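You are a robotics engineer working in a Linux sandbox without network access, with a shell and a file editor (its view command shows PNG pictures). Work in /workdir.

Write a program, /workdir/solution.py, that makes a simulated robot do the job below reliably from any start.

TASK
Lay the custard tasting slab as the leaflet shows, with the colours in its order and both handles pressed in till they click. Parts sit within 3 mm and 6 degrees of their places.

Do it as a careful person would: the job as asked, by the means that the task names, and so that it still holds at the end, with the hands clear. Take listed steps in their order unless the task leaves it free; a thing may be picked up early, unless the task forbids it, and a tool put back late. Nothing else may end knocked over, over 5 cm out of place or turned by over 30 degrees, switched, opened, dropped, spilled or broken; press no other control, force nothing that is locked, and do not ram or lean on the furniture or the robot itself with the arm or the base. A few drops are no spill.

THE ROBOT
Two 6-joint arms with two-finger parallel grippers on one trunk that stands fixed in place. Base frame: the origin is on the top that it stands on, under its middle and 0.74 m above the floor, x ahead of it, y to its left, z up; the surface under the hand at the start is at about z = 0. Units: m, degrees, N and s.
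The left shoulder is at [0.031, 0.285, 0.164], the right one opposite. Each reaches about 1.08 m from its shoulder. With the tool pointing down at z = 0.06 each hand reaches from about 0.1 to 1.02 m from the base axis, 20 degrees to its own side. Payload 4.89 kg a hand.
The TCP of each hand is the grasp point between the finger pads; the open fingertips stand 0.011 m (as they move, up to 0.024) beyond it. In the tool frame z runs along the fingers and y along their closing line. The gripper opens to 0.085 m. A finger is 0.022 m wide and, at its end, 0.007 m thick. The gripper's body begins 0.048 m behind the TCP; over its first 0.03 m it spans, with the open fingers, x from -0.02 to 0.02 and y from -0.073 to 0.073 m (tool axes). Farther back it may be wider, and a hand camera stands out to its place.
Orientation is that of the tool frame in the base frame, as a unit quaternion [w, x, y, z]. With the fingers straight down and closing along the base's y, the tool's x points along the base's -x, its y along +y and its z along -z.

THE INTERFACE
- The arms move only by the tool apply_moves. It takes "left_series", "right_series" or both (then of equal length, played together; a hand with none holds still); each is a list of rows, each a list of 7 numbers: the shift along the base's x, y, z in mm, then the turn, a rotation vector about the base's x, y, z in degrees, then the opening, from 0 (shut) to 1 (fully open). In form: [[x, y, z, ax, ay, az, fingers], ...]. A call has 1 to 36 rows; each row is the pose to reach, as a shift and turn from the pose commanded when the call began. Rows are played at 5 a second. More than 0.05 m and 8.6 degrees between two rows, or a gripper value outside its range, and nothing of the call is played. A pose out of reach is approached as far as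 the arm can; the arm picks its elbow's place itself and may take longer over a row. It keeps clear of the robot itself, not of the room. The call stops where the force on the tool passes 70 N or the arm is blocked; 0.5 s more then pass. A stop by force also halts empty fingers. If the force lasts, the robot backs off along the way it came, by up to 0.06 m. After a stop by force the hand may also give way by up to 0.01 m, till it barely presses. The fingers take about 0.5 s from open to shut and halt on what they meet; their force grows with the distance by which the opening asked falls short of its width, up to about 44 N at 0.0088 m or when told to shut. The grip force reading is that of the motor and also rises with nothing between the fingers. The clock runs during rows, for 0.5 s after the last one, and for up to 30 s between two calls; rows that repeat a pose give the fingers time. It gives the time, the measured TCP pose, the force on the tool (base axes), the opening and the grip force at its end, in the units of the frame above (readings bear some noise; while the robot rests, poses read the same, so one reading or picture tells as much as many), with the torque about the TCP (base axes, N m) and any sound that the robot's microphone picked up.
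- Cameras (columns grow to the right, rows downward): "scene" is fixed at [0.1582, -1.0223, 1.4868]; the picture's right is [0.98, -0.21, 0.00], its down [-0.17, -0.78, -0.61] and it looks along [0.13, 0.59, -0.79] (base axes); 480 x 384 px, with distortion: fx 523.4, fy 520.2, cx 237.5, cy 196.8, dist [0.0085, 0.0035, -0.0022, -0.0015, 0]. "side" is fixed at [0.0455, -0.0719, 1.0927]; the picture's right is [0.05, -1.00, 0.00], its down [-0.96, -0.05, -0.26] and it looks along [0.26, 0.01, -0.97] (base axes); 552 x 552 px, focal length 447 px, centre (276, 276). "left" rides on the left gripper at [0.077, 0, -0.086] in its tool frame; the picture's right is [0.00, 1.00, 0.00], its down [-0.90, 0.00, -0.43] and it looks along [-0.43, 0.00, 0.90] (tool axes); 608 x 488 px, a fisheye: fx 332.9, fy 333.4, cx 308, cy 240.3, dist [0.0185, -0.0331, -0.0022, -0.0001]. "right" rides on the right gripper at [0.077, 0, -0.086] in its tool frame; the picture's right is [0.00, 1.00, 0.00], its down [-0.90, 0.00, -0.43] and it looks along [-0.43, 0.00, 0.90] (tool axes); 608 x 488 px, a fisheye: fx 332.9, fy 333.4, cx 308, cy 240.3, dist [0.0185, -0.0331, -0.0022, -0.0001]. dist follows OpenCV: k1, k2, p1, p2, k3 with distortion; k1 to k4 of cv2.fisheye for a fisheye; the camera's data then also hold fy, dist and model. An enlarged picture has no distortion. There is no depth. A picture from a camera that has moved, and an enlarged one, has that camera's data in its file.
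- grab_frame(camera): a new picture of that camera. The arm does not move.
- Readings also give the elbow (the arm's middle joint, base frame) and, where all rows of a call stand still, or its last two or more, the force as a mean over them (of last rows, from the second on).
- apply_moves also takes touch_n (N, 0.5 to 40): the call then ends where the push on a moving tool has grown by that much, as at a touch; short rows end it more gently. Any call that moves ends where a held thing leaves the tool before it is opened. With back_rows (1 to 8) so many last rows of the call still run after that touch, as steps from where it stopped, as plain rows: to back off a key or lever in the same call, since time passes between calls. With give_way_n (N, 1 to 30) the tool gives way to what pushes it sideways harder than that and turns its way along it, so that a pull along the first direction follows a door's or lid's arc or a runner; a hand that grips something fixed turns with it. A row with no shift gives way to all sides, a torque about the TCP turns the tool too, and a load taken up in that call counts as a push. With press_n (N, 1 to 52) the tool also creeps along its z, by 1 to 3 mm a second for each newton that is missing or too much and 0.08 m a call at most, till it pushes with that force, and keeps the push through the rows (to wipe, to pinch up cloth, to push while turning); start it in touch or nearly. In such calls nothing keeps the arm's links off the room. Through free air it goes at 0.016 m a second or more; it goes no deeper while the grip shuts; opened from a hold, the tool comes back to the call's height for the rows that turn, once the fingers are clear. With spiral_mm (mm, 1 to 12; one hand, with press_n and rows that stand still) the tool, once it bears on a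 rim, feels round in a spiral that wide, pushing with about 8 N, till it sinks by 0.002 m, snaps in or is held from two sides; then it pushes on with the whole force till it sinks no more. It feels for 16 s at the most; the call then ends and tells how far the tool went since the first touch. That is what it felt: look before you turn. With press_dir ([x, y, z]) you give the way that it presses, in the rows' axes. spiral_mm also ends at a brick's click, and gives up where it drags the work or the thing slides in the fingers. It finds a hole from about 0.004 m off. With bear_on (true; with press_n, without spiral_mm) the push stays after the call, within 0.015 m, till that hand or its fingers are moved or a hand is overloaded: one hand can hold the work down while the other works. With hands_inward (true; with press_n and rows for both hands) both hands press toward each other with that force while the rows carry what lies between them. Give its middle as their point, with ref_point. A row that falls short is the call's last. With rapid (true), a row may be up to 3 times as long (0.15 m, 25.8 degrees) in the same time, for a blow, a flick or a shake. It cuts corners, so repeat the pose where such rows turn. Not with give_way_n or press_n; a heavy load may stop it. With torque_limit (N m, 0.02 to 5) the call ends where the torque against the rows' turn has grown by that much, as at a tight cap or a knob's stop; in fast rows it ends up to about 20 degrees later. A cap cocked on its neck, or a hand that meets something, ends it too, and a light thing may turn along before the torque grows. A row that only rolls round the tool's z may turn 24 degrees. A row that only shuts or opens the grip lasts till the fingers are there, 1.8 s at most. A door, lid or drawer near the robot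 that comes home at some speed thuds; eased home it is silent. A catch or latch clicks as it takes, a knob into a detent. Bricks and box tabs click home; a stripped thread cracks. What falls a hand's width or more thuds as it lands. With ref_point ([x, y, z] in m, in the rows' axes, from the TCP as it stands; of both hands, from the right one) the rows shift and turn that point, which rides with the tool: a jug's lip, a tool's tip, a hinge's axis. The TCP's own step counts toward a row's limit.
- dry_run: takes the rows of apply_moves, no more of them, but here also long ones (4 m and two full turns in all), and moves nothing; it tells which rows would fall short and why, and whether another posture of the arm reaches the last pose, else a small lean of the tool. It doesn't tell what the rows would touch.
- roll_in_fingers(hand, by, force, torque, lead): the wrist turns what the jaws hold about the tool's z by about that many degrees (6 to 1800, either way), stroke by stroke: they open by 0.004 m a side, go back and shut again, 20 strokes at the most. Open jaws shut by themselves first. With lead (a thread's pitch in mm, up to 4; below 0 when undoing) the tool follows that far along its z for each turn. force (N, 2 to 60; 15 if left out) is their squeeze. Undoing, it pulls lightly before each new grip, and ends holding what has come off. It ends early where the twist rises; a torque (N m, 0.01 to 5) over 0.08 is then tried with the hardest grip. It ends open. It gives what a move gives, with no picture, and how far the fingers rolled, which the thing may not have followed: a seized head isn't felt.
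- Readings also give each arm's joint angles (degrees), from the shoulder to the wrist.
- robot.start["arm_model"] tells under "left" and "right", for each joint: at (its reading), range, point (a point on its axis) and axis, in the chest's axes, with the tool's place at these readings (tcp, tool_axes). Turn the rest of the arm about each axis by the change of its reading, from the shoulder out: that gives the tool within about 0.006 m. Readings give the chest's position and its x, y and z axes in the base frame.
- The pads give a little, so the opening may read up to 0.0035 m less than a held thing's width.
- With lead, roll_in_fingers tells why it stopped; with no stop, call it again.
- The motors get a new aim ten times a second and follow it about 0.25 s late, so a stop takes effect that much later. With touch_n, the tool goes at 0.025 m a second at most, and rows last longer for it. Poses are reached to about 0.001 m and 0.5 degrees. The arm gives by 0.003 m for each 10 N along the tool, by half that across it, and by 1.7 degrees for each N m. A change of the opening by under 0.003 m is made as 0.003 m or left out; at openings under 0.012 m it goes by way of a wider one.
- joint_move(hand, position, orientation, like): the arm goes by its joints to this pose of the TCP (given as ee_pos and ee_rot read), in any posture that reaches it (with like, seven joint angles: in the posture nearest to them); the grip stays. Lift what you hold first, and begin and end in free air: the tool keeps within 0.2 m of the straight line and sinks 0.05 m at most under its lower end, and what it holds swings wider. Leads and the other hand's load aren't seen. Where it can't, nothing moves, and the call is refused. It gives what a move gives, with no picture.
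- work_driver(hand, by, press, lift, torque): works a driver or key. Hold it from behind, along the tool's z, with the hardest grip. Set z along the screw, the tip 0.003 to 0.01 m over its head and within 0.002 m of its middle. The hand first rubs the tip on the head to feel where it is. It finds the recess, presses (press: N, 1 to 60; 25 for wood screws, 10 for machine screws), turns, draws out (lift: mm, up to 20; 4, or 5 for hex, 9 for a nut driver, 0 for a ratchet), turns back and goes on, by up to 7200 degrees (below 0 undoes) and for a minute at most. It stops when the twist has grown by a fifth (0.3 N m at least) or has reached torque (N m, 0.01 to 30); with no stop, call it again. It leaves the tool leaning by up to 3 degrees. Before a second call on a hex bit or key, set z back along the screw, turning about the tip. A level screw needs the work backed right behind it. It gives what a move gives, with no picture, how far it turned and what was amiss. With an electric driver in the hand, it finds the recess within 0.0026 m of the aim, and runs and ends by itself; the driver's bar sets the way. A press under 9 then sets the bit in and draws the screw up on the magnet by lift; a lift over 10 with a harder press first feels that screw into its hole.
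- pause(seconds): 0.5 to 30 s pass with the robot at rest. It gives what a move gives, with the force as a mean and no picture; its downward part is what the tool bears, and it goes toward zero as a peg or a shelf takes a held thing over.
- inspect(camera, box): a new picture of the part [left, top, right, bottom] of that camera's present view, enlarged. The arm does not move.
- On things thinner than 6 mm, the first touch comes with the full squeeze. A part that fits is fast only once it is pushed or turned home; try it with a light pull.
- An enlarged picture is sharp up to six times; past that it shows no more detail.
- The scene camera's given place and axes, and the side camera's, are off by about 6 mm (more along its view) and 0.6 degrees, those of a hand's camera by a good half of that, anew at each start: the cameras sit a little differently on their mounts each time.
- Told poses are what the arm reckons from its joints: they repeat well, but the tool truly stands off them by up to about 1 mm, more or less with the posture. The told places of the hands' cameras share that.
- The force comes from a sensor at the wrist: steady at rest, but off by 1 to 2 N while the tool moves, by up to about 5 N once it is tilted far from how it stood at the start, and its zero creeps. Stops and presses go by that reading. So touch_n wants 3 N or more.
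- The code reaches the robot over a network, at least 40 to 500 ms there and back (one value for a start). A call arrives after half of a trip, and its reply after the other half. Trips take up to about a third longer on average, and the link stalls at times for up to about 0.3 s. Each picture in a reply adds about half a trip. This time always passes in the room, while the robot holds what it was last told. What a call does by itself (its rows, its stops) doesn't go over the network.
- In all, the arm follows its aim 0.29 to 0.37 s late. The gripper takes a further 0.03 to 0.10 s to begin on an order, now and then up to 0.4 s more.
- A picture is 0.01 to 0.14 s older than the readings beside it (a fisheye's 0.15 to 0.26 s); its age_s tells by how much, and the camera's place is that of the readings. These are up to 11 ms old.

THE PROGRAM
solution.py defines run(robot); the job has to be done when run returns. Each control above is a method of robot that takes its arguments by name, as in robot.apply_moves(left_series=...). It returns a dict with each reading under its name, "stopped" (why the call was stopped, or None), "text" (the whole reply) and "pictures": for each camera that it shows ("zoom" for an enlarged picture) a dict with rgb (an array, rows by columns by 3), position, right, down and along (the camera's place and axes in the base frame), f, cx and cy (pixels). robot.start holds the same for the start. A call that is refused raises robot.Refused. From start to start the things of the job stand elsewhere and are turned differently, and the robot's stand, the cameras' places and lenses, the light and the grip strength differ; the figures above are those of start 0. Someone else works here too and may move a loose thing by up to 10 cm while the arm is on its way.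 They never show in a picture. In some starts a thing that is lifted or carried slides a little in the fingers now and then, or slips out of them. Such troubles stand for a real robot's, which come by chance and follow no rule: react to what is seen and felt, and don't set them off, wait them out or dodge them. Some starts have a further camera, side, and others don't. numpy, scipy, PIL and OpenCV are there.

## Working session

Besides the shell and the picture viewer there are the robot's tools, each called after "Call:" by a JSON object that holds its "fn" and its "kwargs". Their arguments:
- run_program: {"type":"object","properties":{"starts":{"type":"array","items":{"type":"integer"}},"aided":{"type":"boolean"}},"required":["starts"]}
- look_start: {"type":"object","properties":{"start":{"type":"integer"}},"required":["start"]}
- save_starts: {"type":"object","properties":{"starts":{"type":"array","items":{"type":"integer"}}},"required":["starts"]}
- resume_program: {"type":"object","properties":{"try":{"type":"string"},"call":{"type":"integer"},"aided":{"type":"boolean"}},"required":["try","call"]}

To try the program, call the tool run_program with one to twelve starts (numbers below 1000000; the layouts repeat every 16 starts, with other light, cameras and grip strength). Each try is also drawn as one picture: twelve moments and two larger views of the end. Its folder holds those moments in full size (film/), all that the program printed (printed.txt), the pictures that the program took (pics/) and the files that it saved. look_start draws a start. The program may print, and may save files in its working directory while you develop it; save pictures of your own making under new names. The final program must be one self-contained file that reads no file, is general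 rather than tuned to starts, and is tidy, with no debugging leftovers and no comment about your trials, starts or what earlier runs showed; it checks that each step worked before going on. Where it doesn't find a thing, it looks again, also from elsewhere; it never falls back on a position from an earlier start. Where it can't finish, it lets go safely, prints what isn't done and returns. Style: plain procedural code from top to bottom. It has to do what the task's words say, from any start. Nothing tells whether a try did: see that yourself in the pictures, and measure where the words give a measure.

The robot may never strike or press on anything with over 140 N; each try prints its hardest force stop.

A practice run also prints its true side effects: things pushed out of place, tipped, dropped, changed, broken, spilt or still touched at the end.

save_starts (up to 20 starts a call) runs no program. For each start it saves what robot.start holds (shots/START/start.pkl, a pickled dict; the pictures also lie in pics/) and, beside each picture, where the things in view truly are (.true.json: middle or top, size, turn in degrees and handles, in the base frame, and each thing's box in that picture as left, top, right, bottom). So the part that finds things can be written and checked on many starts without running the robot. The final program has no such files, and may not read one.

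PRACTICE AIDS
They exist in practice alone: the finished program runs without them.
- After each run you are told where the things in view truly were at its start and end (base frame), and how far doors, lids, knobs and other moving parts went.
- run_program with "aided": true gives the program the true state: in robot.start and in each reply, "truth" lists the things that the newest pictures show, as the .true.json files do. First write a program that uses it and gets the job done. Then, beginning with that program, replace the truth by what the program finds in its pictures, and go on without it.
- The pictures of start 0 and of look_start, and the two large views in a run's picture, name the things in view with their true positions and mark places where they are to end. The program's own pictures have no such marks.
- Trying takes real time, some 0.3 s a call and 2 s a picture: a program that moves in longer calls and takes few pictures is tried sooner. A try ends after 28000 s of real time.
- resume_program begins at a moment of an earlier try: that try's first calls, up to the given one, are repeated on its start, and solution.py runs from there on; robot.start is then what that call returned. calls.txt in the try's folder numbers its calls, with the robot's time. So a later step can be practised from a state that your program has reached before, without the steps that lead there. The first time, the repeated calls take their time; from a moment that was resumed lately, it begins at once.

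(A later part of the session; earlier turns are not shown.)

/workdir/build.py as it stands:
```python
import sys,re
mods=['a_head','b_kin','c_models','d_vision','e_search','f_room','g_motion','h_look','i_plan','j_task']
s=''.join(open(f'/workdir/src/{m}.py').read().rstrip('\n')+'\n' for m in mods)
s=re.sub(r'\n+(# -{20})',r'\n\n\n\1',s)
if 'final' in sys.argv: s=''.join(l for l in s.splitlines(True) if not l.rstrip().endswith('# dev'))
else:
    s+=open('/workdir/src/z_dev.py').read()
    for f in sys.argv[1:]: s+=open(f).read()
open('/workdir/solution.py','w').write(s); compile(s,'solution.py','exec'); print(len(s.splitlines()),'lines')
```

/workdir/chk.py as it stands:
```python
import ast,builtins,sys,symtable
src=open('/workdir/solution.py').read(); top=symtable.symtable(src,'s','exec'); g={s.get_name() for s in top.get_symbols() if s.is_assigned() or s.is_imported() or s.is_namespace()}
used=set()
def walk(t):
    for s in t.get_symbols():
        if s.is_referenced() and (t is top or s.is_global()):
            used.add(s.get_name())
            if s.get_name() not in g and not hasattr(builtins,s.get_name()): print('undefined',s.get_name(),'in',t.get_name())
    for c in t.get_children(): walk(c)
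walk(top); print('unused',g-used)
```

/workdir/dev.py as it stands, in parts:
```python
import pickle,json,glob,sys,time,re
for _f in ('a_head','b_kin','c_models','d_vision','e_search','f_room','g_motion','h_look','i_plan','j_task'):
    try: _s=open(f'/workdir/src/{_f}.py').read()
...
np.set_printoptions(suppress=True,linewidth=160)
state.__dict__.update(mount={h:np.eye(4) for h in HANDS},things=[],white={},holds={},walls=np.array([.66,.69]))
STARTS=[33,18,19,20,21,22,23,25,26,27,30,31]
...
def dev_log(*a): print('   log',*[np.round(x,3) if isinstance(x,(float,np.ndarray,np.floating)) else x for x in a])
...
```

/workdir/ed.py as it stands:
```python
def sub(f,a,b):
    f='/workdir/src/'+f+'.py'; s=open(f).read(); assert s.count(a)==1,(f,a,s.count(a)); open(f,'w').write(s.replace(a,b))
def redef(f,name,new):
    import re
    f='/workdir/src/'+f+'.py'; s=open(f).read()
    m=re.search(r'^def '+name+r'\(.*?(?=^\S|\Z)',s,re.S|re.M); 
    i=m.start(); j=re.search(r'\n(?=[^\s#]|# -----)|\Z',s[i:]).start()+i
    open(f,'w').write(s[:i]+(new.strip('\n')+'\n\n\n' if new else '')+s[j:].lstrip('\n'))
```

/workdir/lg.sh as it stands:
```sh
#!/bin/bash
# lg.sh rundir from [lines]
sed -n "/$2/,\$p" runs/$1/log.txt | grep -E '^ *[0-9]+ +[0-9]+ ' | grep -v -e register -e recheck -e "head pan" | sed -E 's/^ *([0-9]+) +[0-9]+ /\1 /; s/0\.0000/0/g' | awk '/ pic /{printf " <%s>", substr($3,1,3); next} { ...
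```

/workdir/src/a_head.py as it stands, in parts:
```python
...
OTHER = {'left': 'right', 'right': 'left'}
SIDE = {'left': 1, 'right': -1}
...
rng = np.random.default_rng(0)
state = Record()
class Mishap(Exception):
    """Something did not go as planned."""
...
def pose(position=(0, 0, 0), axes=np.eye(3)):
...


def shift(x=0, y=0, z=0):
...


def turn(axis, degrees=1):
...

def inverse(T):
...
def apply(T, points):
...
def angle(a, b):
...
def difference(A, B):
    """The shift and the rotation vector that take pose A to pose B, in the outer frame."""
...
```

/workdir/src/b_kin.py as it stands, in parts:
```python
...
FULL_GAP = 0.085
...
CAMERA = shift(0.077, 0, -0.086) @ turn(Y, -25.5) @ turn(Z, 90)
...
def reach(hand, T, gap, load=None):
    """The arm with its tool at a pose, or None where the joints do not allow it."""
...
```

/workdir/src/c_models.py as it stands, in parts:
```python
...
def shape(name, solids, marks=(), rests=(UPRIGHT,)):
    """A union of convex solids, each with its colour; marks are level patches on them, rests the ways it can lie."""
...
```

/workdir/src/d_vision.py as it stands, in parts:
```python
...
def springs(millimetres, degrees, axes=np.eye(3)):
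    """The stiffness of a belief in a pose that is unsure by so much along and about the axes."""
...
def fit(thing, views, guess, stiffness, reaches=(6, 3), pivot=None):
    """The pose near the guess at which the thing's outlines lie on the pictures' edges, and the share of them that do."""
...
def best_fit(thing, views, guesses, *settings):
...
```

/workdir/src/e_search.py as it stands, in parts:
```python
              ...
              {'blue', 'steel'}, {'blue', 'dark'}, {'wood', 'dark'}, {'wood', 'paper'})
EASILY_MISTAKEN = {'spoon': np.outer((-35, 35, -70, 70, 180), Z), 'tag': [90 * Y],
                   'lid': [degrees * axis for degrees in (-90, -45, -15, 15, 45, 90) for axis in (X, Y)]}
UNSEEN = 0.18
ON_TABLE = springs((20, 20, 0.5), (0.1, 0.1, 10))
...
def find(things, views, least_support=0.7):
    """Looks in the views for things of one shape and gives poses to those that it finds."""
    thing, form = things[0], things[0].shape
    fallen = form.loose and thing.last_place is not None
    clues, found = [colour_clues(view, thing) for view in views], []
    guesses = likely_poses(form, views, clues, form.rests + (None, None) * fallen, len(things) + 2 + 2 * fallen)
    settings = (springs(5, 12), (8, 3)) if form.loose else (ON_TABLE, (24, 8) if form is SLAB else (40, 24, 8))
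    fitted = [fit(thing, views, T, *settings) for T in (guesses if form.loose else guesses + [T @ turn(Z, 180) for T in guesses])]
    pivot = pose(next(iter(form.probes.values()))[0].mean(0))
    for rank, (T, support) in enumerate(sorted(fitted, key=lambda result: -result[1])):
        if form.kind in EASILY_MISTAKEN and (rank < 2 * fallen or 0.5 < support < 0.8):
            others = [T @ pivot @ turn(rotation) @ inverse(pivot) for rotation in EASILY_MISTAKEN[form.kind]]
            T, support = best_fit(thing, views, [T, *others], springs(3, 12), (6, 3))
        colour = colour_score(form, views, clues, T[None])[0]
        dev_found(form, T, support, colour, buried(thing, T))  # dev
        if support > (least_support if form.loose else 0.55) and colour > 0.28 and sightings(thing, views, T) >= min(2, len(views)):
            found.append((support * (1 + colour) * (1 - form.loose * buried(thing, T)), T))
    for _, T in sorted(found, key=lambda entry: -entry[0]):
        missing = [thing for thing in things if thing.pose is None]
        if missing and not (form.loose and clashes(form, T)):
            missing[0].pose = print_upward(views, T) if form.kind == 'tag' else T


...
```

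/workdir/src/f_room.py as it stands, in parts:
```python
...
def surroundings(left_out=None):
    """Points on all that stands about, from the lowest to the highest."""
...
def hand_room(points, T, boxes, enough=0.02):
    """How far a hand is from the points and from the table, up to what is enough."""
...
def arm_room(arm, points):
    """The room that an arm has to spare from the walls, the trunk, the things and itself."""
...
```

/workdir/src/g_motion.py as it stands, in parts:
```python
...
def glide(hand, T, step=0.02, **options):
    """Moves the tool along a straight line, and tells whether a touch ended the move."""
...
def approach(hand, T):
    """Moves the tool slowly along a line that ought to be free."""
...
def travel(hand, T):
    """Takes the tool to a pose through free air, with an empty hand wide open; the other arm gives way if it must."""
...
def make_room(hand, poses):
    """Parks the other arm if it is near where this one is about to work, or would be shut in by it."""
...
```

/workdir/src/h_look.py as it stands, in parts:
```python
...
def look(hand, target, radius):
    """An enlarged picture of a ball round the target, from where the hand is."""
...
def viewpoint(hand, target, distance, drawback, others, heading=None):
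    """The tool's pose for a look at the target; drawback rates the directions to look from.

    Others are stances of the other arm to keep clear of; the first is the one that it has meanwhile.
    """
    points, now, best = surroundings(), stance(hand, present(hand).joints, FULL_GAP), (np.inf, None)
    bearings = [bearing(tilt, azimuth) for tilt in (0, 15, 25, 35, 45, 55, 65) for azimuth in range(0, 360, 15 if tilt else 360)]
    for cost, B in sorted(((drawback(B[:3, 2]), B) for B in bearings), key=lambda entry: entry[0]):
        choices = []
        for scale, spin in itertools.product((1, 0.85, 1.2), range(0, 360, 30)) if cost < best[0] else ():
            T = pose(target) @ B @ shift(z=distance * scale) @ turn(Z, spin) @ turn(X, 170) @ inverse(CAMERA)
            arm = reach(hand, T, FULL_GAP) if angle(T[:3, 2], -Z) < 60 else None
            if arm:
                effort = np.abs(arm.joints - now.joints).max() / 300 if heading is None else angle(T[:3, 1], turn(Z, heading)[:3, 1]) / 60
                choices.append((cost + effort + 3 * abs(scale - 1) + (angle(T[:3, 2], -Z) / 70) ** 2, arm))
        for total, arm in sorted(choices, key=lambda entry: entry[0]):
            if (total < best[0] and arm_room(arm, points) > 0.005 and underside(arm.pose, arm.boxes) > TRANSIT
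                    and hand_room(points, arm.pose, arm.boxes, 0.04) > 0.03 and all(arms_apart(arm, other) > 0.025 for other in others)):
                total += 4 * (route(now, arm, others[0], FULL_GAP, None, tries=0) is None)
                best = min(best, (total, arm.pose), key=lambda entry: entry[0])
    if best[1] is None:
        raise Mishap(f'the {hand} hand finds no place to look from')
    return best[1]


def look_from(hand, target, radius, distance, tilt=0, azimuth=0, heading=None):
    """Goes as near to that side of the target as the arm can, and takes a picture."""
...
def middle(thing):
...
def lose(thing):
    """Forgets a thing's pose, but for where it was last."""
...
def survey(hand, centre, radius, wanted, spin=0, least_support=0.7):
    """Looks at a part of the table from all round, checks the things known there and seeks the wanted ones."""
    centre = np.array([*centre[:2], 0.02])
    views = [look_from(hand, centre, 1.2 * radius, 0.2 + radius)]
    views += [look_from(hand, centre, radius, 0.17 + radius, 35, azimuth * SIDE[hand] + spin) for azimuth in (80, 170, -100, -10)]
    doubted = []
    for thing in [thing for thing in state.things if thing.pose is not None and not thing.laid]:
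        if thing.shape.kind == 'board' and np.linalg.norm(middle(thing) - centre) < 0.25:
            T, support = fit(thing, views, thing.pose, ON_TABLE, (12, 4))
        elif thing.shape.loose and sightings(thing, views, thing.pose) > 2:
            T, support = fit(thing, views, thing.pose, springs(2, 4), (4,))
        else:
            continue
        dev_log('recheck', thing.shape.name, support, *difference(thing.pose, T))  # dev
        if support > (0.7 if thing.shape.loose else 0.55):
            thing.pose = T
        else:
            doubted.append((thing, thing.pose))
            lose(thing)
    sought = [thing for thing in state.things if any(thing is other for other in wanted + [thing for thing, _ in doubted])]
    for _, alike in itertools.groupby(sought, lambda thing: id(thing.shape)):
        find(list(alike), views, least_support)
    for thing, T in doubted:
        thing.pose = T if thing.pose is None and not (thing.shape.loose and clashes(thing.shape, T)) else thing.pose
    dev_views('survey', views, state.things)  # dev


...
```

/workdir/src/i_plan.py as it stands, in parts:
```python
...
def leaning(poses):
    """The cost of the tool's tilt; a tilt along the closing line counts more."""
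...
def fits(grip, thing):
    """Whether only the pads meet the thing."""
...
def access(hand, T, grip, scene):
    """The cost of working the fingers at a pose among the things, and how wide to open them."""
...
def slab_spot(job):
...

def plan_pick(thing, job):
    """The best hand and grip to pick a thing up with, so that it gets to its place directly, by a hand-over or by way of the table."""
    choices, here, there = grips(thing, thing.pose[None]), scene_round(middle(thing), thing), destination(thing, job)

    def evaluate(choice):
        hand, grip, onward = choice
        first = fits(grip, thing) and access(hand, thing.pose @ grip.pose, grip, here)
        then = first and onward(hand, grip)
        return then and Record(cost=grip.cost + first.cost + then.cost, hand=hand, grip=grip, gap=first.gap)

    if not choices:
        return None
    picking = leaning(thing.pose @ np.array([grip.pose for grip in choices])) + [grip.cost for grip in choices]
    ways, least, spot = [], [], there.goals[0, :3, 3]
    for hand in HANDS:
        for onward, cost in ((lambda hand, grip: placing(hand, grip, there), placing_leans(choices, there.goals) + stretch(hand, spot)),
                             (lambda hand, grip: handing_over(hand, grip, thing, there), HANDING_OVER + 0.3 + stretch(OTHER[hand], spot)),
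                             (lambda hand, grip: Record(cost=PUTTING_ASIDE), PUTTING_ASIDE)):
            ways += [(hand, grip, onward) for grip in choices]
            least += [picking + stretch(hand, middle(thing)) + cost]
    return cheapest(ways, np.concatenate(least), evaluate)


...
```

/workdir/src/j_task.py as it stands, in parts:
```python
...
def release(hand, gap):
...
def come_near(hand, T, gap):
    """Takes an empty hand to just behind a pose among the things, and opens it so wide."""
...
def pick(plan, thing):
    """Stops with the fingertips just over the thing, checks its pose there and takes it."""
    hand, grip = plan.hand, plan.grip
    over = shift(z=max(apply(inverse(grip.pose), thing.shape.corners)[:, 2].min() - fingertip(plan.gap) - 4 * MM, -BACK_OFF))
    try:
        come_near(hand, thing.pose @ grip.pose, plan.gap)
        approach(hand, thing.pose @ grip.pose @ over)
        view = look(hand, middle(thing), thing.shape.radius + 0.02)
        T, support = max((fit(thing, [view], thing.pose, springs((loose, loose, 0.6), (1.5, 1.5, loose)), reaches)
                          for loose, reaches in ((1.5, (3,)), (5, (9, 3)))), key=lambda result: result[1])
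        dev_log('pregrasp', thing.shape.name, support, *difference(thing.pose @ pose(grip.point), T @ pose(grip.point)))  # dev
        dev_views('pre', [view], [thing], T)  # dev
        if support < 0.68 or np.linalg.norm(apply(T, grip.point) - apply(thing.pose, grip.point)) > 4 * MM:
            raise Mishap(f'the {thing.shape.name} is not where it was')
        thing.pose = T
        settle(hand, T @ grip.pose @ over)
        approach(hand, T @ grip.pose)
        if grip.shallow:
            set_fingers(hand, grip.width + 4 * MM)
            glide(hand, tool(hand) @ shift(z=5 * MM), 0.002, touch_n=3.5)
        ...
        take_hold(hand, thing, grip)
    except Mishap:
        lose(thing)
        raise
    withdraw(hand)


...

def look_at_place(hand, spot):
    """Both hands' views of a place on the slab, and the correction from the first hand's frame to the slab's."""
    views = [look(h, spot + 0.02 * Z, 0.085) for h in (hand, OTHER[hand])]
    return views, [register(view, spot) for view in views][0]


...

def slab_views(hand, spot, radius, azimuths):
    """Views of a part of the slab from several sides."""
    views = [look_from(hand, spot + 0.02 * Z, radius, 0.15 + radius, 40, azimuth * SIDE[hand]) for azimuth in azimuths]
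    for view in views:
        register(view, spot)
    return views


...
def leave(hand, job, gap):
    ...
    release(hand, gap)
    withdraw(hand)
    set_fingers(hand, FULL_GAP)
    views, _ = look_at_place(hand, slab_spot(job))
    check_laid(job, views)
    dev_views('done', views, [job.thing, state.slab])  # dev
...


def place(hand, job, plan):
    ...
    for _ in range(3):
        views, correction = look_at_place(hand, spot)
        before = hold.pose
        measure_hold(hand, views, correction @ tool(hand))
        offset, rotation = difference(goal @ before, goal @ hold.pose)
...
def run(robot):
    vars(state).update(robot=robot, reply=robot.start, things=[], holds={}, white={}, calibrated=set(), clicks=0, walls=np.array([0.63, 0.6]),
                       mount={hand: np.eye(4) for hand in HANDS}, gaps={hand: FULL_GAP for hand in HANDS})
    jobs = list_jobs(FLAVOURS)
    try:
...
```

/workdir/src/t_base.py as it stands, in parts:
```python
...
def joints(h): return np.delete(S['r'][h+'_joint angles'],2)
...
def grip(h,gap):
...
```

View /workdir/v/m.png

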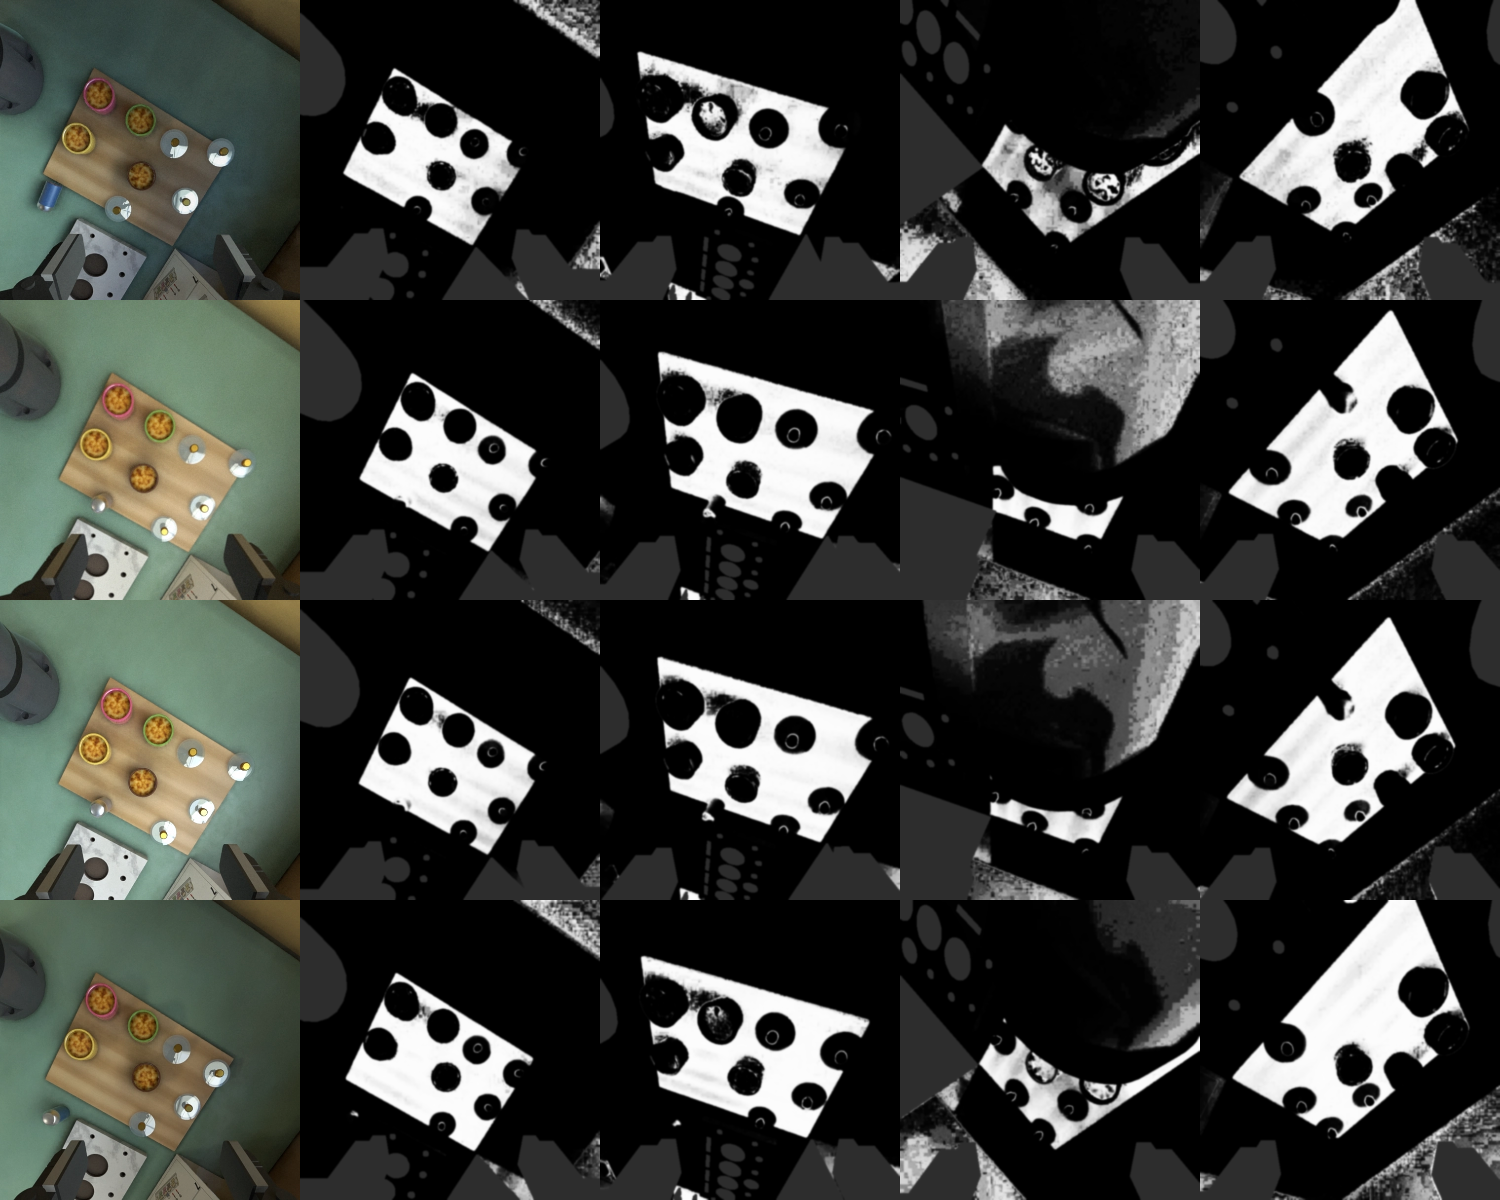

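```bash
cd /workdir && export OMP_NUM_THREADS=1 OPENBLAS_NUM_THREADS=1 && cat > p19.py <<'E'
from ed import *
sub('e_search','''EASILY_MISTAKEN = {'spoon': np.outer((-35, 35, -70, 70, 180), Z), 'tag': [90 * Y],
                   'lid': [degrees * axis for degrees in (-90, -45, -15, 15, 45, 90) for axis in (X, Y)]}
''','''EASILY_MISTAKEN = {'spoon': [turn(Z, degrees) for degrees in (-35, 35, -70, 70, 180)], 'tag': [turn(Y, 90)],
                   'lid': [turn(axis, degrees) for degrees in (-90, -45, -15, 15, 45, 90) for axis in (X, Y)],
                   'board': [pose(length * axis) for length in (-0.065, -0.03, 0.03, 0.065) for axis in (X, Y)]}
''')
sub('e_search','''        if form.kind in EASILY_MISTAKEN and (rank < 2 * fallen or 0.5 < support < 0.8):
            others = [T @ pivot @ turn(rotation) @ inverse(pivot) for rotation in EASILY_MISTAKEN[form.kind]]
            T, support = best_fit(thing, views, [T, *others], springs(3, 12), (6, 3))
''','''        doubtful = rank < 2 * fallen or 0.5 < support < 0.8 if form.loose else rank < 4 and support < 0.75
        if doubtful and form.kind in EASILY_MISTAKEN:
            others = [T @ pivot @ change @ inverse(pivot) for change in EASILY_MISTAKEN[form.kind]]
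            T, support = best_fit(thing, views, [T, *others], *((springs(3, 12), (6, 3)) if form.loose else settings))
''')
sub('h_look','''        if support > (0.7 if thing.shape.loose else 0.55):
''','''        if support > 0.7:
''')
sub('h_look','''                choices.append((cost + effort + 3 * abs(scale - 1) + (angle(T[:3, 2], -Z) / 70) ** 2, arm))
''','''                blocking = max(0, 0.12 - cdist(np.linspace((T @ CAMERA)[:3, 3], target, 12), arm.balls).min())
                choices.append((cost + effort + 3 * abs(scale - 1) + (angle(T[:3, 2], -Z) / 70) ** 2 + (blocking / 0.015) ** 2, arm))
''')
redef('h_look','register','''
def register(views, spot, needed):
    """Keeps the views that show the slab round the spot, each corrected so that the slab lies where it is known to be."""
    slab, shown = state.slab, []
    for view in views:
        T, support = fit(slab, [view], slab.pose, springs(2, 0.25), (3,), apply(inverse(slab.pose), spot))
        dev_log('register', view.hand, support, apply(T @ inverse(slab.pose), spot) - spot, difference(slab.pose, T)[1])  # dev
        if support > 0.5:
            view.correction = slab.pose @ inverse(T)
            view.pose = view.correction @ view.pose
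            shown.append(view)
    if len(shown) < needed:
        slab.doubted = True
        raise Mishap('the slab is not where it was')
    return shown
''')
redef('j_task','look_at_place','''
def look_at_place(hand, spot, needed):
    """Views of a place on the slab from where the hands are, this hand's first."""
    return register([look(h, spot + 0.02 * Z, 0.085) for h in (hand, OTHER[hand])], spot, needed)
''')
redef('j_task','slab_views','''
def slab_views(hand, spot, radius, azimuths):
    """Views of a part of the slab from several sides."""
    return register([look_from(hand, spot + 0.02 * Z, radius, 0.15 + radius, 40, azimuth * SIDE[hand]) for azimuth in azimuths], spot, 2)
''')
sub('j_task','''    views, _ = look_at_place(hand, slab_spot(job))
''','''    views = look_at_place(hand, slab_spot(job), 1)
''')
sub('j_task','''        views, correction = look_at_place(hand, spot)
        before = hold.pose
''','''        views = look_at_place(hand, spot, 2)
        before, correction = hold.pose, views[0].correction
''')
sub('j_task','''    over = shift(z=max(apply(inverse(grip.pose)''','''    planned = thing.pose @ grip.pose
    over = shift(z=max(apply(inverse(grip.pose)''')
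sub('j_task','''        come_near(hand, thing.pose @ grip.pose, plan.gap)
        approach(hand, thing.pose @ grip.pose @ over)
''','''        come_near(hand, planned, plan.gap)
        approach(hand, planned @ over)
''')
sub('j_task','''    except Mishap:
        lose(thing)
        raise
''','''    except Mishap:
        state.failed_grips.append(planned)
        lose(thing)
        raise
''')
sub('j_task','''calibrated=set(), clicks=0, walls=np.array([0.63, 0.6]),
                       mount=''','''calibrated=set(), clicks=0, failed_grips=[],
                       walls=np.array([0.63, 0.6]), mount=''')
sub('i_plan','''def plan_pick(thing, job):''','''def mistrust(poses):
    """The cost of tool poses that are much like those at which a pick has failed."""
    cost = 0
    for failed in state.failed_grips:
        likeness = np.abs((poses[..., :3, :3] * failed[:3, :3]).sum(-2)).min(-1)
        cost += 1.5 * np.exp(12 * (likeness - 1) - (np.linalg.norm(poses[..., :3, 3] - failed[:3, 3], axis=-1) / 0.02) ** 2)
    return cost


def plan_pick(thing, job):''')
sub('i_plan','''        first = fits(grip, thing) and access(hand, thing.pose @ grip.pose, grip, here)
        then = first and onward(hand, grip)
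        return then and Record(cost=grip.cost + first.cost + then.cost, hand=hand, grip=grip, gap=first.gap)
''','''        T = thing.pose @ grip.pose
        first = fits(grip, thing) and access(hand, T, grip, here)
        then = first and onward(hand, grip)
        return then and Record(cost=grip.cost + mistrust(T) + first.cost + then.cost, hand=hand, grip=grip, gap=first.gap)
''')
sub('i_plan','''    picking = leaning(thing.pose @ np.array([grip.pose for grip in choices])) + [grip.cost for grip in choices]
''','''    poses = thing.pose @ np.array([grip.pose for grip in choices])
    picking = leaning(poses) + mistrust(poses) + [grip.cost for grip in choices]
''')
E
python p19.py && python chk.py && sed -i 's/things=\[\],white={}/failed_grips=[],things=[],white={}/' dev.py && grep -n "walls=np" -B1 -A1 src/j_task.py && sed -i 's/if P is None: out+=.*continue/if P is None: P=b.pose=shift(0.368,0.4)@turn(Z,90)/' t53.py && python t53.py
```

```text
unused {'run'}
394-    vars(state).update(robot=robot, reply=robot.start, things=[], holds={}, white={}, calibrated=set(), clicks=0, failed_grips=[],
395:                       walls=np.array([0.63, 0.6]), mount={hand: np.eye(4) for hand in HANDS}, gaps={hand: FULL_GAP for hand in HANDS})
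396-    jobs = list_jobs(FLAVOURS)
016_start100  right 0.87 0.89 refind 0 0 10.9s  left 0.90 0.97 refind 0 0 5.0s
016_start101  right 0.88 0.89 refind 0 0 11.4s  left 0.85 0.90 refind 0 0 5.1s
016_start102  right 0.85 0.86 refind 0 0 11.4s  left 0.83 0.95 refind 0 0 5.4s
016_start103  right 0.87 0.90 refind 0 0 12.0s  left 0.87 0.96 refind 0 0 4.8s
016_start104  right 0.83 0.87 refind 0 0 11.0s  left 0.81 0.88 refind 0 0 4.8s
016_start106  right 0.86 0.88 refind 0 0 11.7s  left 0.86 0.97 refind 0 0 5.1s
016_start107  right 0.84 0.86 refind 0 0 11.3s  left 0.88 0.96 refind 0 180 5.5s
016_start108  right 0.86 0.89 refind 0 0 11.8s  left 0.88 0.95 refind 0 0 7.4s
016_start109  right 0.86 0.90 refind 0 0 11.0s  left 0.84 0.91 refind 0 0 4.9s
016_start110  right 0.90 0.91 refind 0 0 11.6s  left 0.87 0.92 refind 0 0 4.7s
016_start98  right 0.84 0.85 refind 0 0 11.6s  left 0.57 0.58 refind 68 0 5.0s
016_start99  right 0.87 0.88 refind 0 0 11.7s  left 0.79 0.87 refind 1 180 8.0s
019_start111  right 0.82 0.84 refind 0 0 11.1s  left 0.89 0.95 refind 0 0 4.9s
019_start112  right 0.83 0.83 refind 0 0 11.6s  left 0.79 0.90 refind 0 0 5.4s
019_start113  right 0.86 0.87 refind 0 0 11.8s  left 0.84 0.91 refind 0 0 4.9s
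019_start114  right 0.86 0.88 refind 0 0 12.2s  left 0.58 0.60 refind 68 0 5.0s
019_start115  right 0.85 0.87 refind 0 0 12.1s  left 0.86 0.93 refind 0 0 5.5s
019_start116  right 0.86 0.88 refind 0 0 11.2s  left 0.90 0.98 refind 0 0 4.9s
019_start117  right 0.86 0.87 refind 0 0 11.3s  left 0.89 0.94 refind 0 0 5.3s
019_start118  right 0.89 0.91 refind 0 0 11.5s  left 0.82 0.92 refind 0 0 5.5s
019_start119  right 0.86 0.89 refind 0 0 12.7s  left 0.86 0.93 refind 0 0 4.9s
019_start120  right 0.83 0.85 refind 0 0 12.0s  left 0.83 0.93 refind 0 0 5.8s
019_start121  right 0.88 0.90 refind 0 0 12.2s  left 0.87 0.94 refind 0 180 5.2s
019_start122  right 0.85 0.88 refind 0 0 11.3s  left 0.88 0.98 refind 0 0 4.9s
```

```bash
cd /workdir && export OMP_NUM_THREADS=1 OPENBLAS_NUM_THREADS=1 && cat > p20.py <<'E'
from ed import *
sub('e_search','''    for rank, (T, support) in enumerate(sorted(fitted, key=lambda result: -result[1])):
        doubtful = rank < 2 * fallen or 0.5 < support < 0.8 if form.loose else rank < 4 and support < 0.75
''','''    fitted.sort(key=lambda result: -result[1])
    for rank, (T, support) in enumerate(fitted):
        doubtful = (rank < 2 * fallen or 0.5 < support < 0.8) if form.loose else (rank < 4 and fitted[0][1] < 0.75)
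''')
E
python p20.py && cat > src/x_side.py <<'E'


# practice only: pots and lids alone, each let fall on its side or head once
_list_jobs, _carry = list_jobs, carry


def list_jobs(order):
    return _list_jobs(order)[2:10]


def carry(hand, job):
    if not getattr(job, 'dropped', False):
        job.dropped = True
        hold = state.holds[hand]
        for _ in range(300):
            at = middle(hold.thing) * (1, 1, 0) + (*rng.normal(0, 0.03, 2), 0.17)
            T = pose(at) @ turn(Z, rng.uniform(0, 360)) @ turn(Y, rng.uniform(75, 100)) @ inverse(pose(axes=hold.pose[:3, :3])) @ pose(axes=hold.pose[:3, :3]) @ pose(axes=hold.pose[:3, :3])
            arms = [reach(hand, shift(z=z) @ T, FULL_GAP) for z in (0, -0.05)]
            if all(arm and arm_room(arm, surroundings()) > 0 and hand_room(surroundings(), arm.pose, arm.boxes) > 0.015 and abs(arm.joints[5]) < 120 for arm in arms):
                break
        make_room(hand, [T])
        travel(hand, T)
        glide(hand, shift(z=-0.05) @ T)
        thing = hold.thing
        release(hand, FULL_GAP)
        lose(thing)
        glide(hand, T)
        dev_log('DROP')
        raise Mishap('let fall')
    _carry(hand, job)


def inspect_slab(jobs):
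    pass
E
python chk.py; python build.py src/x_side.py
```

```text
unused {'run'}
1956 lines
```

Call:
{"fn": "run_program", "kwargs": {"starts": [2,5], "aided": true}}

```text
start 2: the program ran to its end; ended at 698 s after 270 calls; force stops 0; side effects: none; picture: runs/020_start2/film.png
truly, at the start (base frame, m): marble slab middle [0.37, 0.055, 0.011], turned -90.0 degrees; yellow custard pot middle [0.253, 0.384, 0.027], turned -90.0 degrees; yellow flavour tag middle [0.293, -0.17, 0.027], turned -90.0 degrees; brown custard pot middle [0.362, 0.375, 0.027], turned -40.0 degrees; brown flavour tag middle [0.233, -0.17, 0.027], turned -90.0 degrees; pink custard pot middle [0.253, 0.472, 0.027], turned -90.0 degrees; pink flavour tag middle [0.293, -0.235, 0.027], turned -90.0 degrees; green custard pot middle [0.34, 0.472, 0.027], turned -90.0 degrees; green flavour tag middle [0.233, -0.235, 0.027], turned -90.0 degrees; glass lid middle [0.416, 0.472, 0.024], turned -90.0 degrees; glass lid middle [0.518, 0.5, 0.024], turned -22.0 degrees; glass lid middle [0.451, 0.303, 0.024], turned 16.0 degrees; glass lid middle [0.496, 0.384, 0.024], turned -90.0 degrees; tasting spoon middle [0.452, -0.18, 0.024], turned -90.0 degrees; tasting spoon middle [0.452, -0.233, 0.024], turned -90.0 degrees; tasting spoon middle [0.452, -0.286, 0.024], turned -90.0 degrees
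truly, at the end (base frame, m): marble slab middle [0.37, 0.055, 0.011], turned -90.0 degrees; yellow custard pot middle [0.365, 0.16, 0.032], turned 3.0 degrees; yellow flavour tag middle [0.293, -0.17, 0.027], turned -90.0 degrees; brown custard pot middle [0.181, -0.052, 0.018], turned 169.0 degrees; brown flavour tag middle [0.233, -0.17, 0.027], turned -90.0 degrees; pink custard pot middle [0.253, 0.475, 0.027], turned -93.0 degrees; pink flavour tag middle [0.293, -0.235, 0.027], turned -90.0 degrees; green custard pot middle [0.34, 0.472, 0.027], turned -90.0 degrees; green flavour tag middle [0.233, -0.235, 0.027], turned -90.0 degrees; glass lid middle [0.416, 0.472, 0.024], turned -90.0 degrees; glass lid middle [0.518, 0.5, 0.024], turned -22.0 degrees; glass lid middle [0.451, 0.303, 0.024], turned 16.0 degrees; glass lid middle [0.496, 0.384, 0.024], turned -90.0 degrees; tasting spoon middle [0.452, -0.18, 0.024], turned -90.0 degrees; tasting spoon middle [0.452, -0.233, 0.024], turned -90.0 degrees; tasting spoon middle [0.452, -0.286, 0.024], turned -90.0 degrees
yellow pot at -105 mm: let fall
yellow pot at -105 mm: no grip on the yellow pot is free
brown pot at -35 mm: the brown pot slipped out
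brown pot at -35 mm: let fall
brown pot at -35 mm: no grip on the brown pot is free
brown pot at -35 mm: the brown pot was not made out in the hand
brown pot at -35 mm: the brown pot was not made out in the hand
brown pot at -35 mm: the brown pot was not made out in the hand
brown pot at -35 mm: the brown pot was not made out in the hand
brown pot at -35 mm: the brown pot was not made out in the hand
brown pot at -35 mm: the brown pot was not made out in the hand
brown pot at -35 mm: the brown pot was not made out in the hand
brown pot at -35 mm: the brown pot was not made out in the hand
brown pot at -35 mm: the brown pot was not made out in the hand
Stopping: the brown pot was not made out in the hand
Not done: brown pot at -35 mm, pink pot at 35 mm, green pot at 105 mm, lid at -105 mm, lid at -35 mm, lid at 35 mm, lid at 105 mm

start 5: the program ran to its end; ended at 1280 s after 548 calls; force stops 0; side effects: none; picture: runs/020_start5/film.png
truly, at the start (base frame, m): marble slab middle [0.387, 0.058, 0.011], turned -89.0 degrees; yellow custard pot middle [0.253, 0.384, 0.027], turned -90.0 degrees; yellow flavour tag middle [0.279, -0.174, 0.027], turned -91.0 degrees; brown custard pot middle [0.34, 0.384, 0.027], turned -90.0 degrees; brown flavour tag middle [0.219, -0.173, 0.027], turned -91.0 degrees; pink custard pot middle [0.253, 0.472, 0.027], turned -90.0 degrees; pink flavour tag middle [0.277, -0.239, 0.027], turned -91.0 degrees; green custard pot middle [0.34, 0.472, 0.027], turned -90.0 degrees; green flavour tag middle [0.217, -0.238, 0.027], turned -91.0 degrees; glass lid middle [0.416, 0.472, 0.024], turned -90.0 degrees; glass lid middle [0.496, 0.472, 0.024], turned -90.0 degrees; glass lid middle [0.452, 0.293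, 0.024], turned -172.0 degrees; glass lid middle [0.496, 0.384, 0.024], turned -90.0 degrees; tasting spoon middle [0.438, -0.188, 0.024], turned -91.0 degrees; tasting spoon middle [0.437, -0.241, 0.024], turned -91.0 degrees; tasting spoon middle [0.436, -0.294, 0.024], turned -91.0 degrees
truly, at the end (base frame, m): marble slab middle [0.387, 0.058, 0.011], turned -89.0 degrees; yellow custard pot middle [0.381, 0.163, 0.032], turned 42.0 degrees; yellow flavour tag middle [0.279, -0.174, 0.027], turned -91.0 degrees; brown custard pot middle [0.382, 0.093, 0.032], turned -56.0 degrees; brown flavour tag middle [0.219, -0.173, 0.027], turned -91.0 degrees; pink custard pot middle [0.384, 0.023, 0.032], turned 87.0 degrees; pink flavour tag middle [0.277, -0.239, 0.027], turned -91.0 degrees; green custard pot middle [0.385, -0.047, 0.032], turned 36.0 degrees; green flavour tag middle [0.217, -0.238, 0.027], turned -91.0 degrees; glass lid middle [0.384, 0.023, 0.059], turned 133.0 degrees; glass lid middle [0.385, -0.047, 0.059], turned -95.0 degrees; glass lid middle [0.382, 0.163, 0.059], turned 145.0 degrees; glass lid middle [0.383, 0.093, 0.059], turned 125.0 degrees; tasting spoon middle [0.438, -0.188, 0.024], turned -91.0 degrees; tasting spoon middle [0.437, -0.241, 0.024], turned -91.0 degrees; tasting spoon middle [0.436, -0.294, 0.024], turned -91.0 degrees
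yellow pot at -105 mm: let fall
yellow pot at -105 mm: no grip on the yellow pot is free
yellow pot at -105 mm: no grip on the yellow pot is free
yellow pot at -105 mm: no grip on the yellow pot is free
yellow pot at -105 mm: no grip on the yellow pot is free
yellow pot at -105 mm: no grip on the yellow pot is free
yellow pot at -105 mm: the right arm did not get through: it fell short
brown pot at -35 mm: let fall
pink pot at 35 mm: let fall
green pot at 105 mm: let fall
lid at -105 mm: let fall
lid at -35 mm: the lid is not where it was
lid at -35 mm: let fall
lid at 35 mm: let fall
lid at 105 mm: let fall
The slab is laid.
```

```bash
cd /workdir && export OMP_NUM_THREADS=1 OPENBLAS_NUM_THREADS=1 && ./lg.sh 020_start2 'JOB yellow pot' 62; ./lg.sh 020_start5 'JOB yellow pot' 60
```

```text
133 JOB yellow pot at -105 mm
133 plan yellow pot [0.254 0.383 0.0274] (left 0.964 [0 0 0.0300] 0.0722 15.2)
162 pregrasp yellow pot 0.925 mm[-0.0 0.8 -0.2] deg[-0.2 -0.3 0.1] <006>
169 at mm[-0.1 -0.7 -0.1] deg[0.3 -0.3 -0.0] (-0.200 -0.800 -0.700) False
171 grip left yellow pot 0.0540 0.0562 (0.100 -0.500 -1.0)
187 DROP
187 MISHAP yellow pot at -105 mm let fall <007>
210 plan yellow pot [0.183 0.397 0.0285] None
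246 push down mm[-0.0 -0.1 0.6] deg[0.0 -0.1 0.0] (0.300 0.600 0.100) False
248 push end mm[-13.6 -14.6 -0.1] deg[0.0 0.0 0.0] (1.5 0 0) [-0.0135 -0.0147 0]
250 MISHAP yellow pot at -105 mm no grip on the yellow pot is free <008>
285 plan yellow pot [0.177 0.390 0.0270] (right 5.3 [0 0 0.0120] 0.0685 20.1)
309 pregrasp yellow pot 0.983 mm[0.9 1.6 -0.3] deg[0.1 -0.8 0.5] <009>
316 at mm[0.1 -0.1 0.3] deg[-0.3 0.2 0.1] (0 0.100 0.700) False
318 grip right yellow pot 0.0521 0.0525 (0 0.700 0.400)
325 carry right None 2.9
334 hold yellow pot 0.777 mm[-2.0 -0.3 0.7] deg[-0.1 -1.7 -0.1] <010>
342 grip left yellow pot 0.0543 0.0562 (-0.500 2.4 -4.8)
347 carry left 0.367 None
358 hold yellow pot 0.941 mm[2.7 0.0 -3.6] deg[2.8 3.3 -0.2] <011>
361 hold yellow pot 0.931 mm[0.2 0.2 0.5] deg[0.2 -0.0 -0.1] <012>
368 lower 4 mm[0.0 0.3 -0.7] deg[0.1 -0.2 0.1] (-0.600 0.300 -0.100) True 0
374 verify yellow pot (0.963 0.967) 0.0002 0.226 mm[0.1 0.2 -0.7] deg[0.2 0.2 -0.7] <013>
374 JOB brown pot at -35 mm
374 plan brown pot [0.362 0.375 0.0273] (left 0.724 [0 0 0.0300] 0.0722 0.287)
384 pregrasp brown pot 0.815 mm[0.3 -0.3 -0.1] deg[0.5 -0.9 0.2] <014>
390 at mm[0.0 0.0 0.3] deg[-0.2 0.4 -0.1] (-0.500 0.400 -0.100) False
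392 grip left brown pot 0.0547 0.0562 (-1.3 0.700 2.7)
395    | left 7 stopped in row 7 (left hand): the held thing left the tool; the commanded pose is now the measured one
395 MISHAP brown pot at -35 mm the brown pot slipped out <015>
414 plan brown pot [0.365 0.368 0.0272] (left 0.723 [0 0 0.0300] 0.0722 0.242)
428 pregrasp brown pot 0.860 mm[0.2 0.3 0.1] deg[0.5 -0.7 0.0] <016>
434 at mm[-0.6 0.0 -0.5] deg[0.3 -0.2 0.0] (-0.200 0.500 -0.500) False
436 grip left brown pot 0.0547 0.0562 (0 0.400 -0.300)
454 DROP
454 MISHAP brown pot at -35 mm let fall <017> <018>
505 plan brown pot [0.241 0.417 0.0369] None
551 push down mm[-0.0 -0.1 0.3] deg[-0.2 0.1 -0.1] (0.100 0.400 0) False
556 push end mm[-56.5 32.7 -0.6] deg[0.0 0.0 0.0] (0.200 0.100 -0.100) [-0.0562 0.0327 0]
558 MISHAP brown pot at -35 mm no grip on the brown pot is free <019>
596 plan brown pot [0.184 0.383 0.0269] (left 5.1 [0 0 0.0120] 0.0685 34.7)
607 pregrasp brown pot 0.883 mm[-2.0 0.5 0.1] deg[0.1 0.3 0.8] <020>
613 at mm[0.1 0.2 -0.5] deg[-0.2 -0.3 0.2] (0.300 -2.5 -2.5) False
616 grip left brown pot 0.0521 0.0525 (0.300 -1.8 -2.0)
619 carry left None 3.1
633 hold brown pot 0.371 mm[1.3 -0.3 2.3] deg[0.2 1.4 0.4]
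633 hold again 0.421 mm[1.3 -0.3 2.3] deg[0.2 1.4 0.4] <021>
633 MISHAP brown pot at -35 mm the brown pot was not made out in the hand
633 carry left None 3.1
638 hold brown pot 0.402 mm[1.8 -0.2 2.8] deg[0.0 3.3 0.1]
638 hold again 0.452 mm[1.8 -0.2 2.8] deg[0.0 3.3 0.1] <022>
638 MISHAP brown pot at -35 mm the brown pot was not made out in the hand
638 carry left None 3.1
643 hold brown pot 0.397 mm[1.4 -0.3 2.4] deg[0.2 1.9 0.3]
643 hold again 0.449 mm[4.3 -1.4 7.6] deg[-1.0 15.8 -1.0] <023>
643 MISHAP brown pot at -35 mm the brown pot was not made out in the hand
643 carry left None 3.1
648 hold brown pot 0.405 mm[1.6 -0.2 3.2] deg[0.2 2.9 0.5]
648 hold again 0.455 mm[1.6 -0.2 3.2] deg[0.2 2.9 0.5] <024>
648 MISHAP brown pot at -35 mm the brown pot was not made out in the hand
648 carry left None 3.1


115 JOB yellow pot at -105 mm
115 plan yellow pot [0.252 0.383 0.0269] (left 1.0 [0 0 0.0300] 0.0722 15.0)
144 pregrasp yellow pot 0.909 mm[0.8 0.0 0.2] deg[-0.3 0.5 -0.0] <006>
149 at mm[-0.1 0.7 0.0] deg[-0.1 -0.3 -0.3] (0.200 0.200 0.700) False
151 grip left yellow pot 0.0544 0.0562 (-0.100 0.700 1.1)
166 DROP
166 MISHAP yellow pot at -105 mm let fall <007>
185 plan yellow pot [0.183 0.452 0.0253] None
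185 MISHAP yellow pot at -105 mm no grip on the yellow pot is free <008>
220 plan yellow pot [0.183 0.452 0.0251] None
220 MISHAP yellow pot at -105 mm no grip on the yellow pot is free <009>
254 plan yellow pot [0.183 0.453 0.0248] None
254 MISHAP yellow pot at -105 mm no grip on the yellow pot is free <010>
289 plan yellow pot [0.183 0.453 0.0243] None
289 MISHAP yellow pot at -105 mm no grip on the yellow pot is free <011>
322 plan yellow pot [0.182 0.453 0.0242] None
322 MISHAP yellow pot at -105 mm no grip on the yellow pot is free <012>
360 plan yellow pot [0.182 0.453 0.0239] (right 4.6 [0 0 0.0300] 0.0722 35.4)
382 pregrasp yellow pot 0.884 mm[1.1 0.6 0.0] deg[1.1 -0.2 0.0] <013>
387    | right 7 right hand out of reach, approached as far as the arm can: row 4 (row 4: the arm would meet the robot's body; short by 0.006 m and 0.
387 MISHAP yellow pot at -105 mm the right arm did not get through: it fell short <014>
420 plan yellow pot [0.184 0.452 0.0177] (left 2.7 [0 0 0.0300] 0.0722 45.6)
433 pregrasp yellow pot 0.827 mm[0.5 -0.8 0.3] deg[0.1 0.1 -0.0] <015>
436 at mm[-0.3 -0.2 0.3] deg[0.2 -0.1 0.2] (0.400 0 0.800) False
438 grip left yellow pot 0.0553 0.0562 (0.100 0.100 0.700)
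441 carry left 1.4 None
458 hold yellow pot 0.924 mm[-0.6 0.1 0.4] deg[0.4 -1.5 0.4] <016>
464 lower 4 mm[-0.1 0.1 -0.6] deg[0.0 0.4 -0.0] (0.200 -1.3 2.9) True 0
469 verify yellow pot (0.994 0.994) 0.0005 0.456 mm[-0.5 0.3 -0.9] deg[0.3 0.3 0.1] <017>
469 JOB brown pot at -35 mm
469 plan brown pot [0.341 0.384 0.0257] (left 0.791 [0 0 0.0300] 0.0722 1.4)
479 pregrasp brown pot 0.816 mm[0.0 -0.4 0.9] deg[0.3 -1.3 0.0] <018>
483 at mm[-0.4 -0.3 -0.2] deg[0.2 0.1 -0.0] (0.600 0.500 1.4) False
485 grip left brown pot 0.0547 0.0562 (-0.300 -0.200 1.3)
501 DROP
501 MISHAP brown pot at -35 mm let fall <019>
535 plan brown pot [0.269 0.331 0.0263] (left 0.934 [0 0 0.0300] 0.0722 15.2)
549 pregrasp brown pot 0.866 mm[0.6 -0.6 0.0] deg[0.2 -0.4 -0.2] <020>
554 at mm[-0.9 -0.5 1.0] deg[-0.4 0.0 0.1] (-0.400 -0.200 1.8) False
556 grip left brown pot 0.0553 0.0562 (-1.3 -2.1 5.4)
558 carry left 0.536 None
571 hold brown pot 0.868 mm[0.4 -0.1 -1.3] deg[-0.4 0.6 -0.1] <021>
575 lower 4 mm[-0.1 0.1 -0.6] deg[-0.1 -0.2 0.2] (-0.100 -0.400 2.7) True 0
580 verify brown pot (0.929 0.931) 0.0001 0.276 mm[0.0 -0.2 -0.7] deg[-0.1 -0.3 -0.6] <022>
580 JOB pink pot at 35 mm
580 plan pink pot [0.253 0.472 0.0264] (left 1.1 [0 0 0.0300] 0.0722 15.6)
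590 pregrasp pink pot 0.988 mm[1.3 -0.8 0.2] deg[-0.3 -0.5 -0.1] <023>
595 at mm[-0.2 0.4 0.9] deg[0.3 0.1 -0.0] (0 0.200 1.5) False
597 grip left pink pot 0.0556 0.0562 (-0.700 -0.600 4.8)
608 DROP
608 MISHAP pink pot at 35 mm let fall <024>
629 plan pink pot [0.215 0.447 0.0272] (left 1.6 [0 0 0.0300] 0.0722 30.0)
641 pregrasp pink pot 0.995 mm[0.8 0.2 -0.1] deg[-0.1 0.0 -0.3] <025>
646 at mm[-0.1 0.3 -0.2] deg[-0.3 0.0 -0.0] (-0.100 -0.200 1.7) False
648 grip left pink pot 0.0553 0.0562 (-0.100 -0.400 1.4)
651 carry left 0.914 None
669 hold pink pot 0.972 mm[0.4 -0.2 -0.3] deg[-0.5 0.5 -0.1] <026>
675 lower 4 mm[0.4 -0.3 -0.2] deg[-0.3 -0.3 -0.2] (0.500 -0.700 3.0) True 0
680 verify pink pot (0.961 0.959) 0.0006 0.0515 mm[0.3 -0.6 -0.5] deg[-0.0 -0.0 1.3] <027>
```

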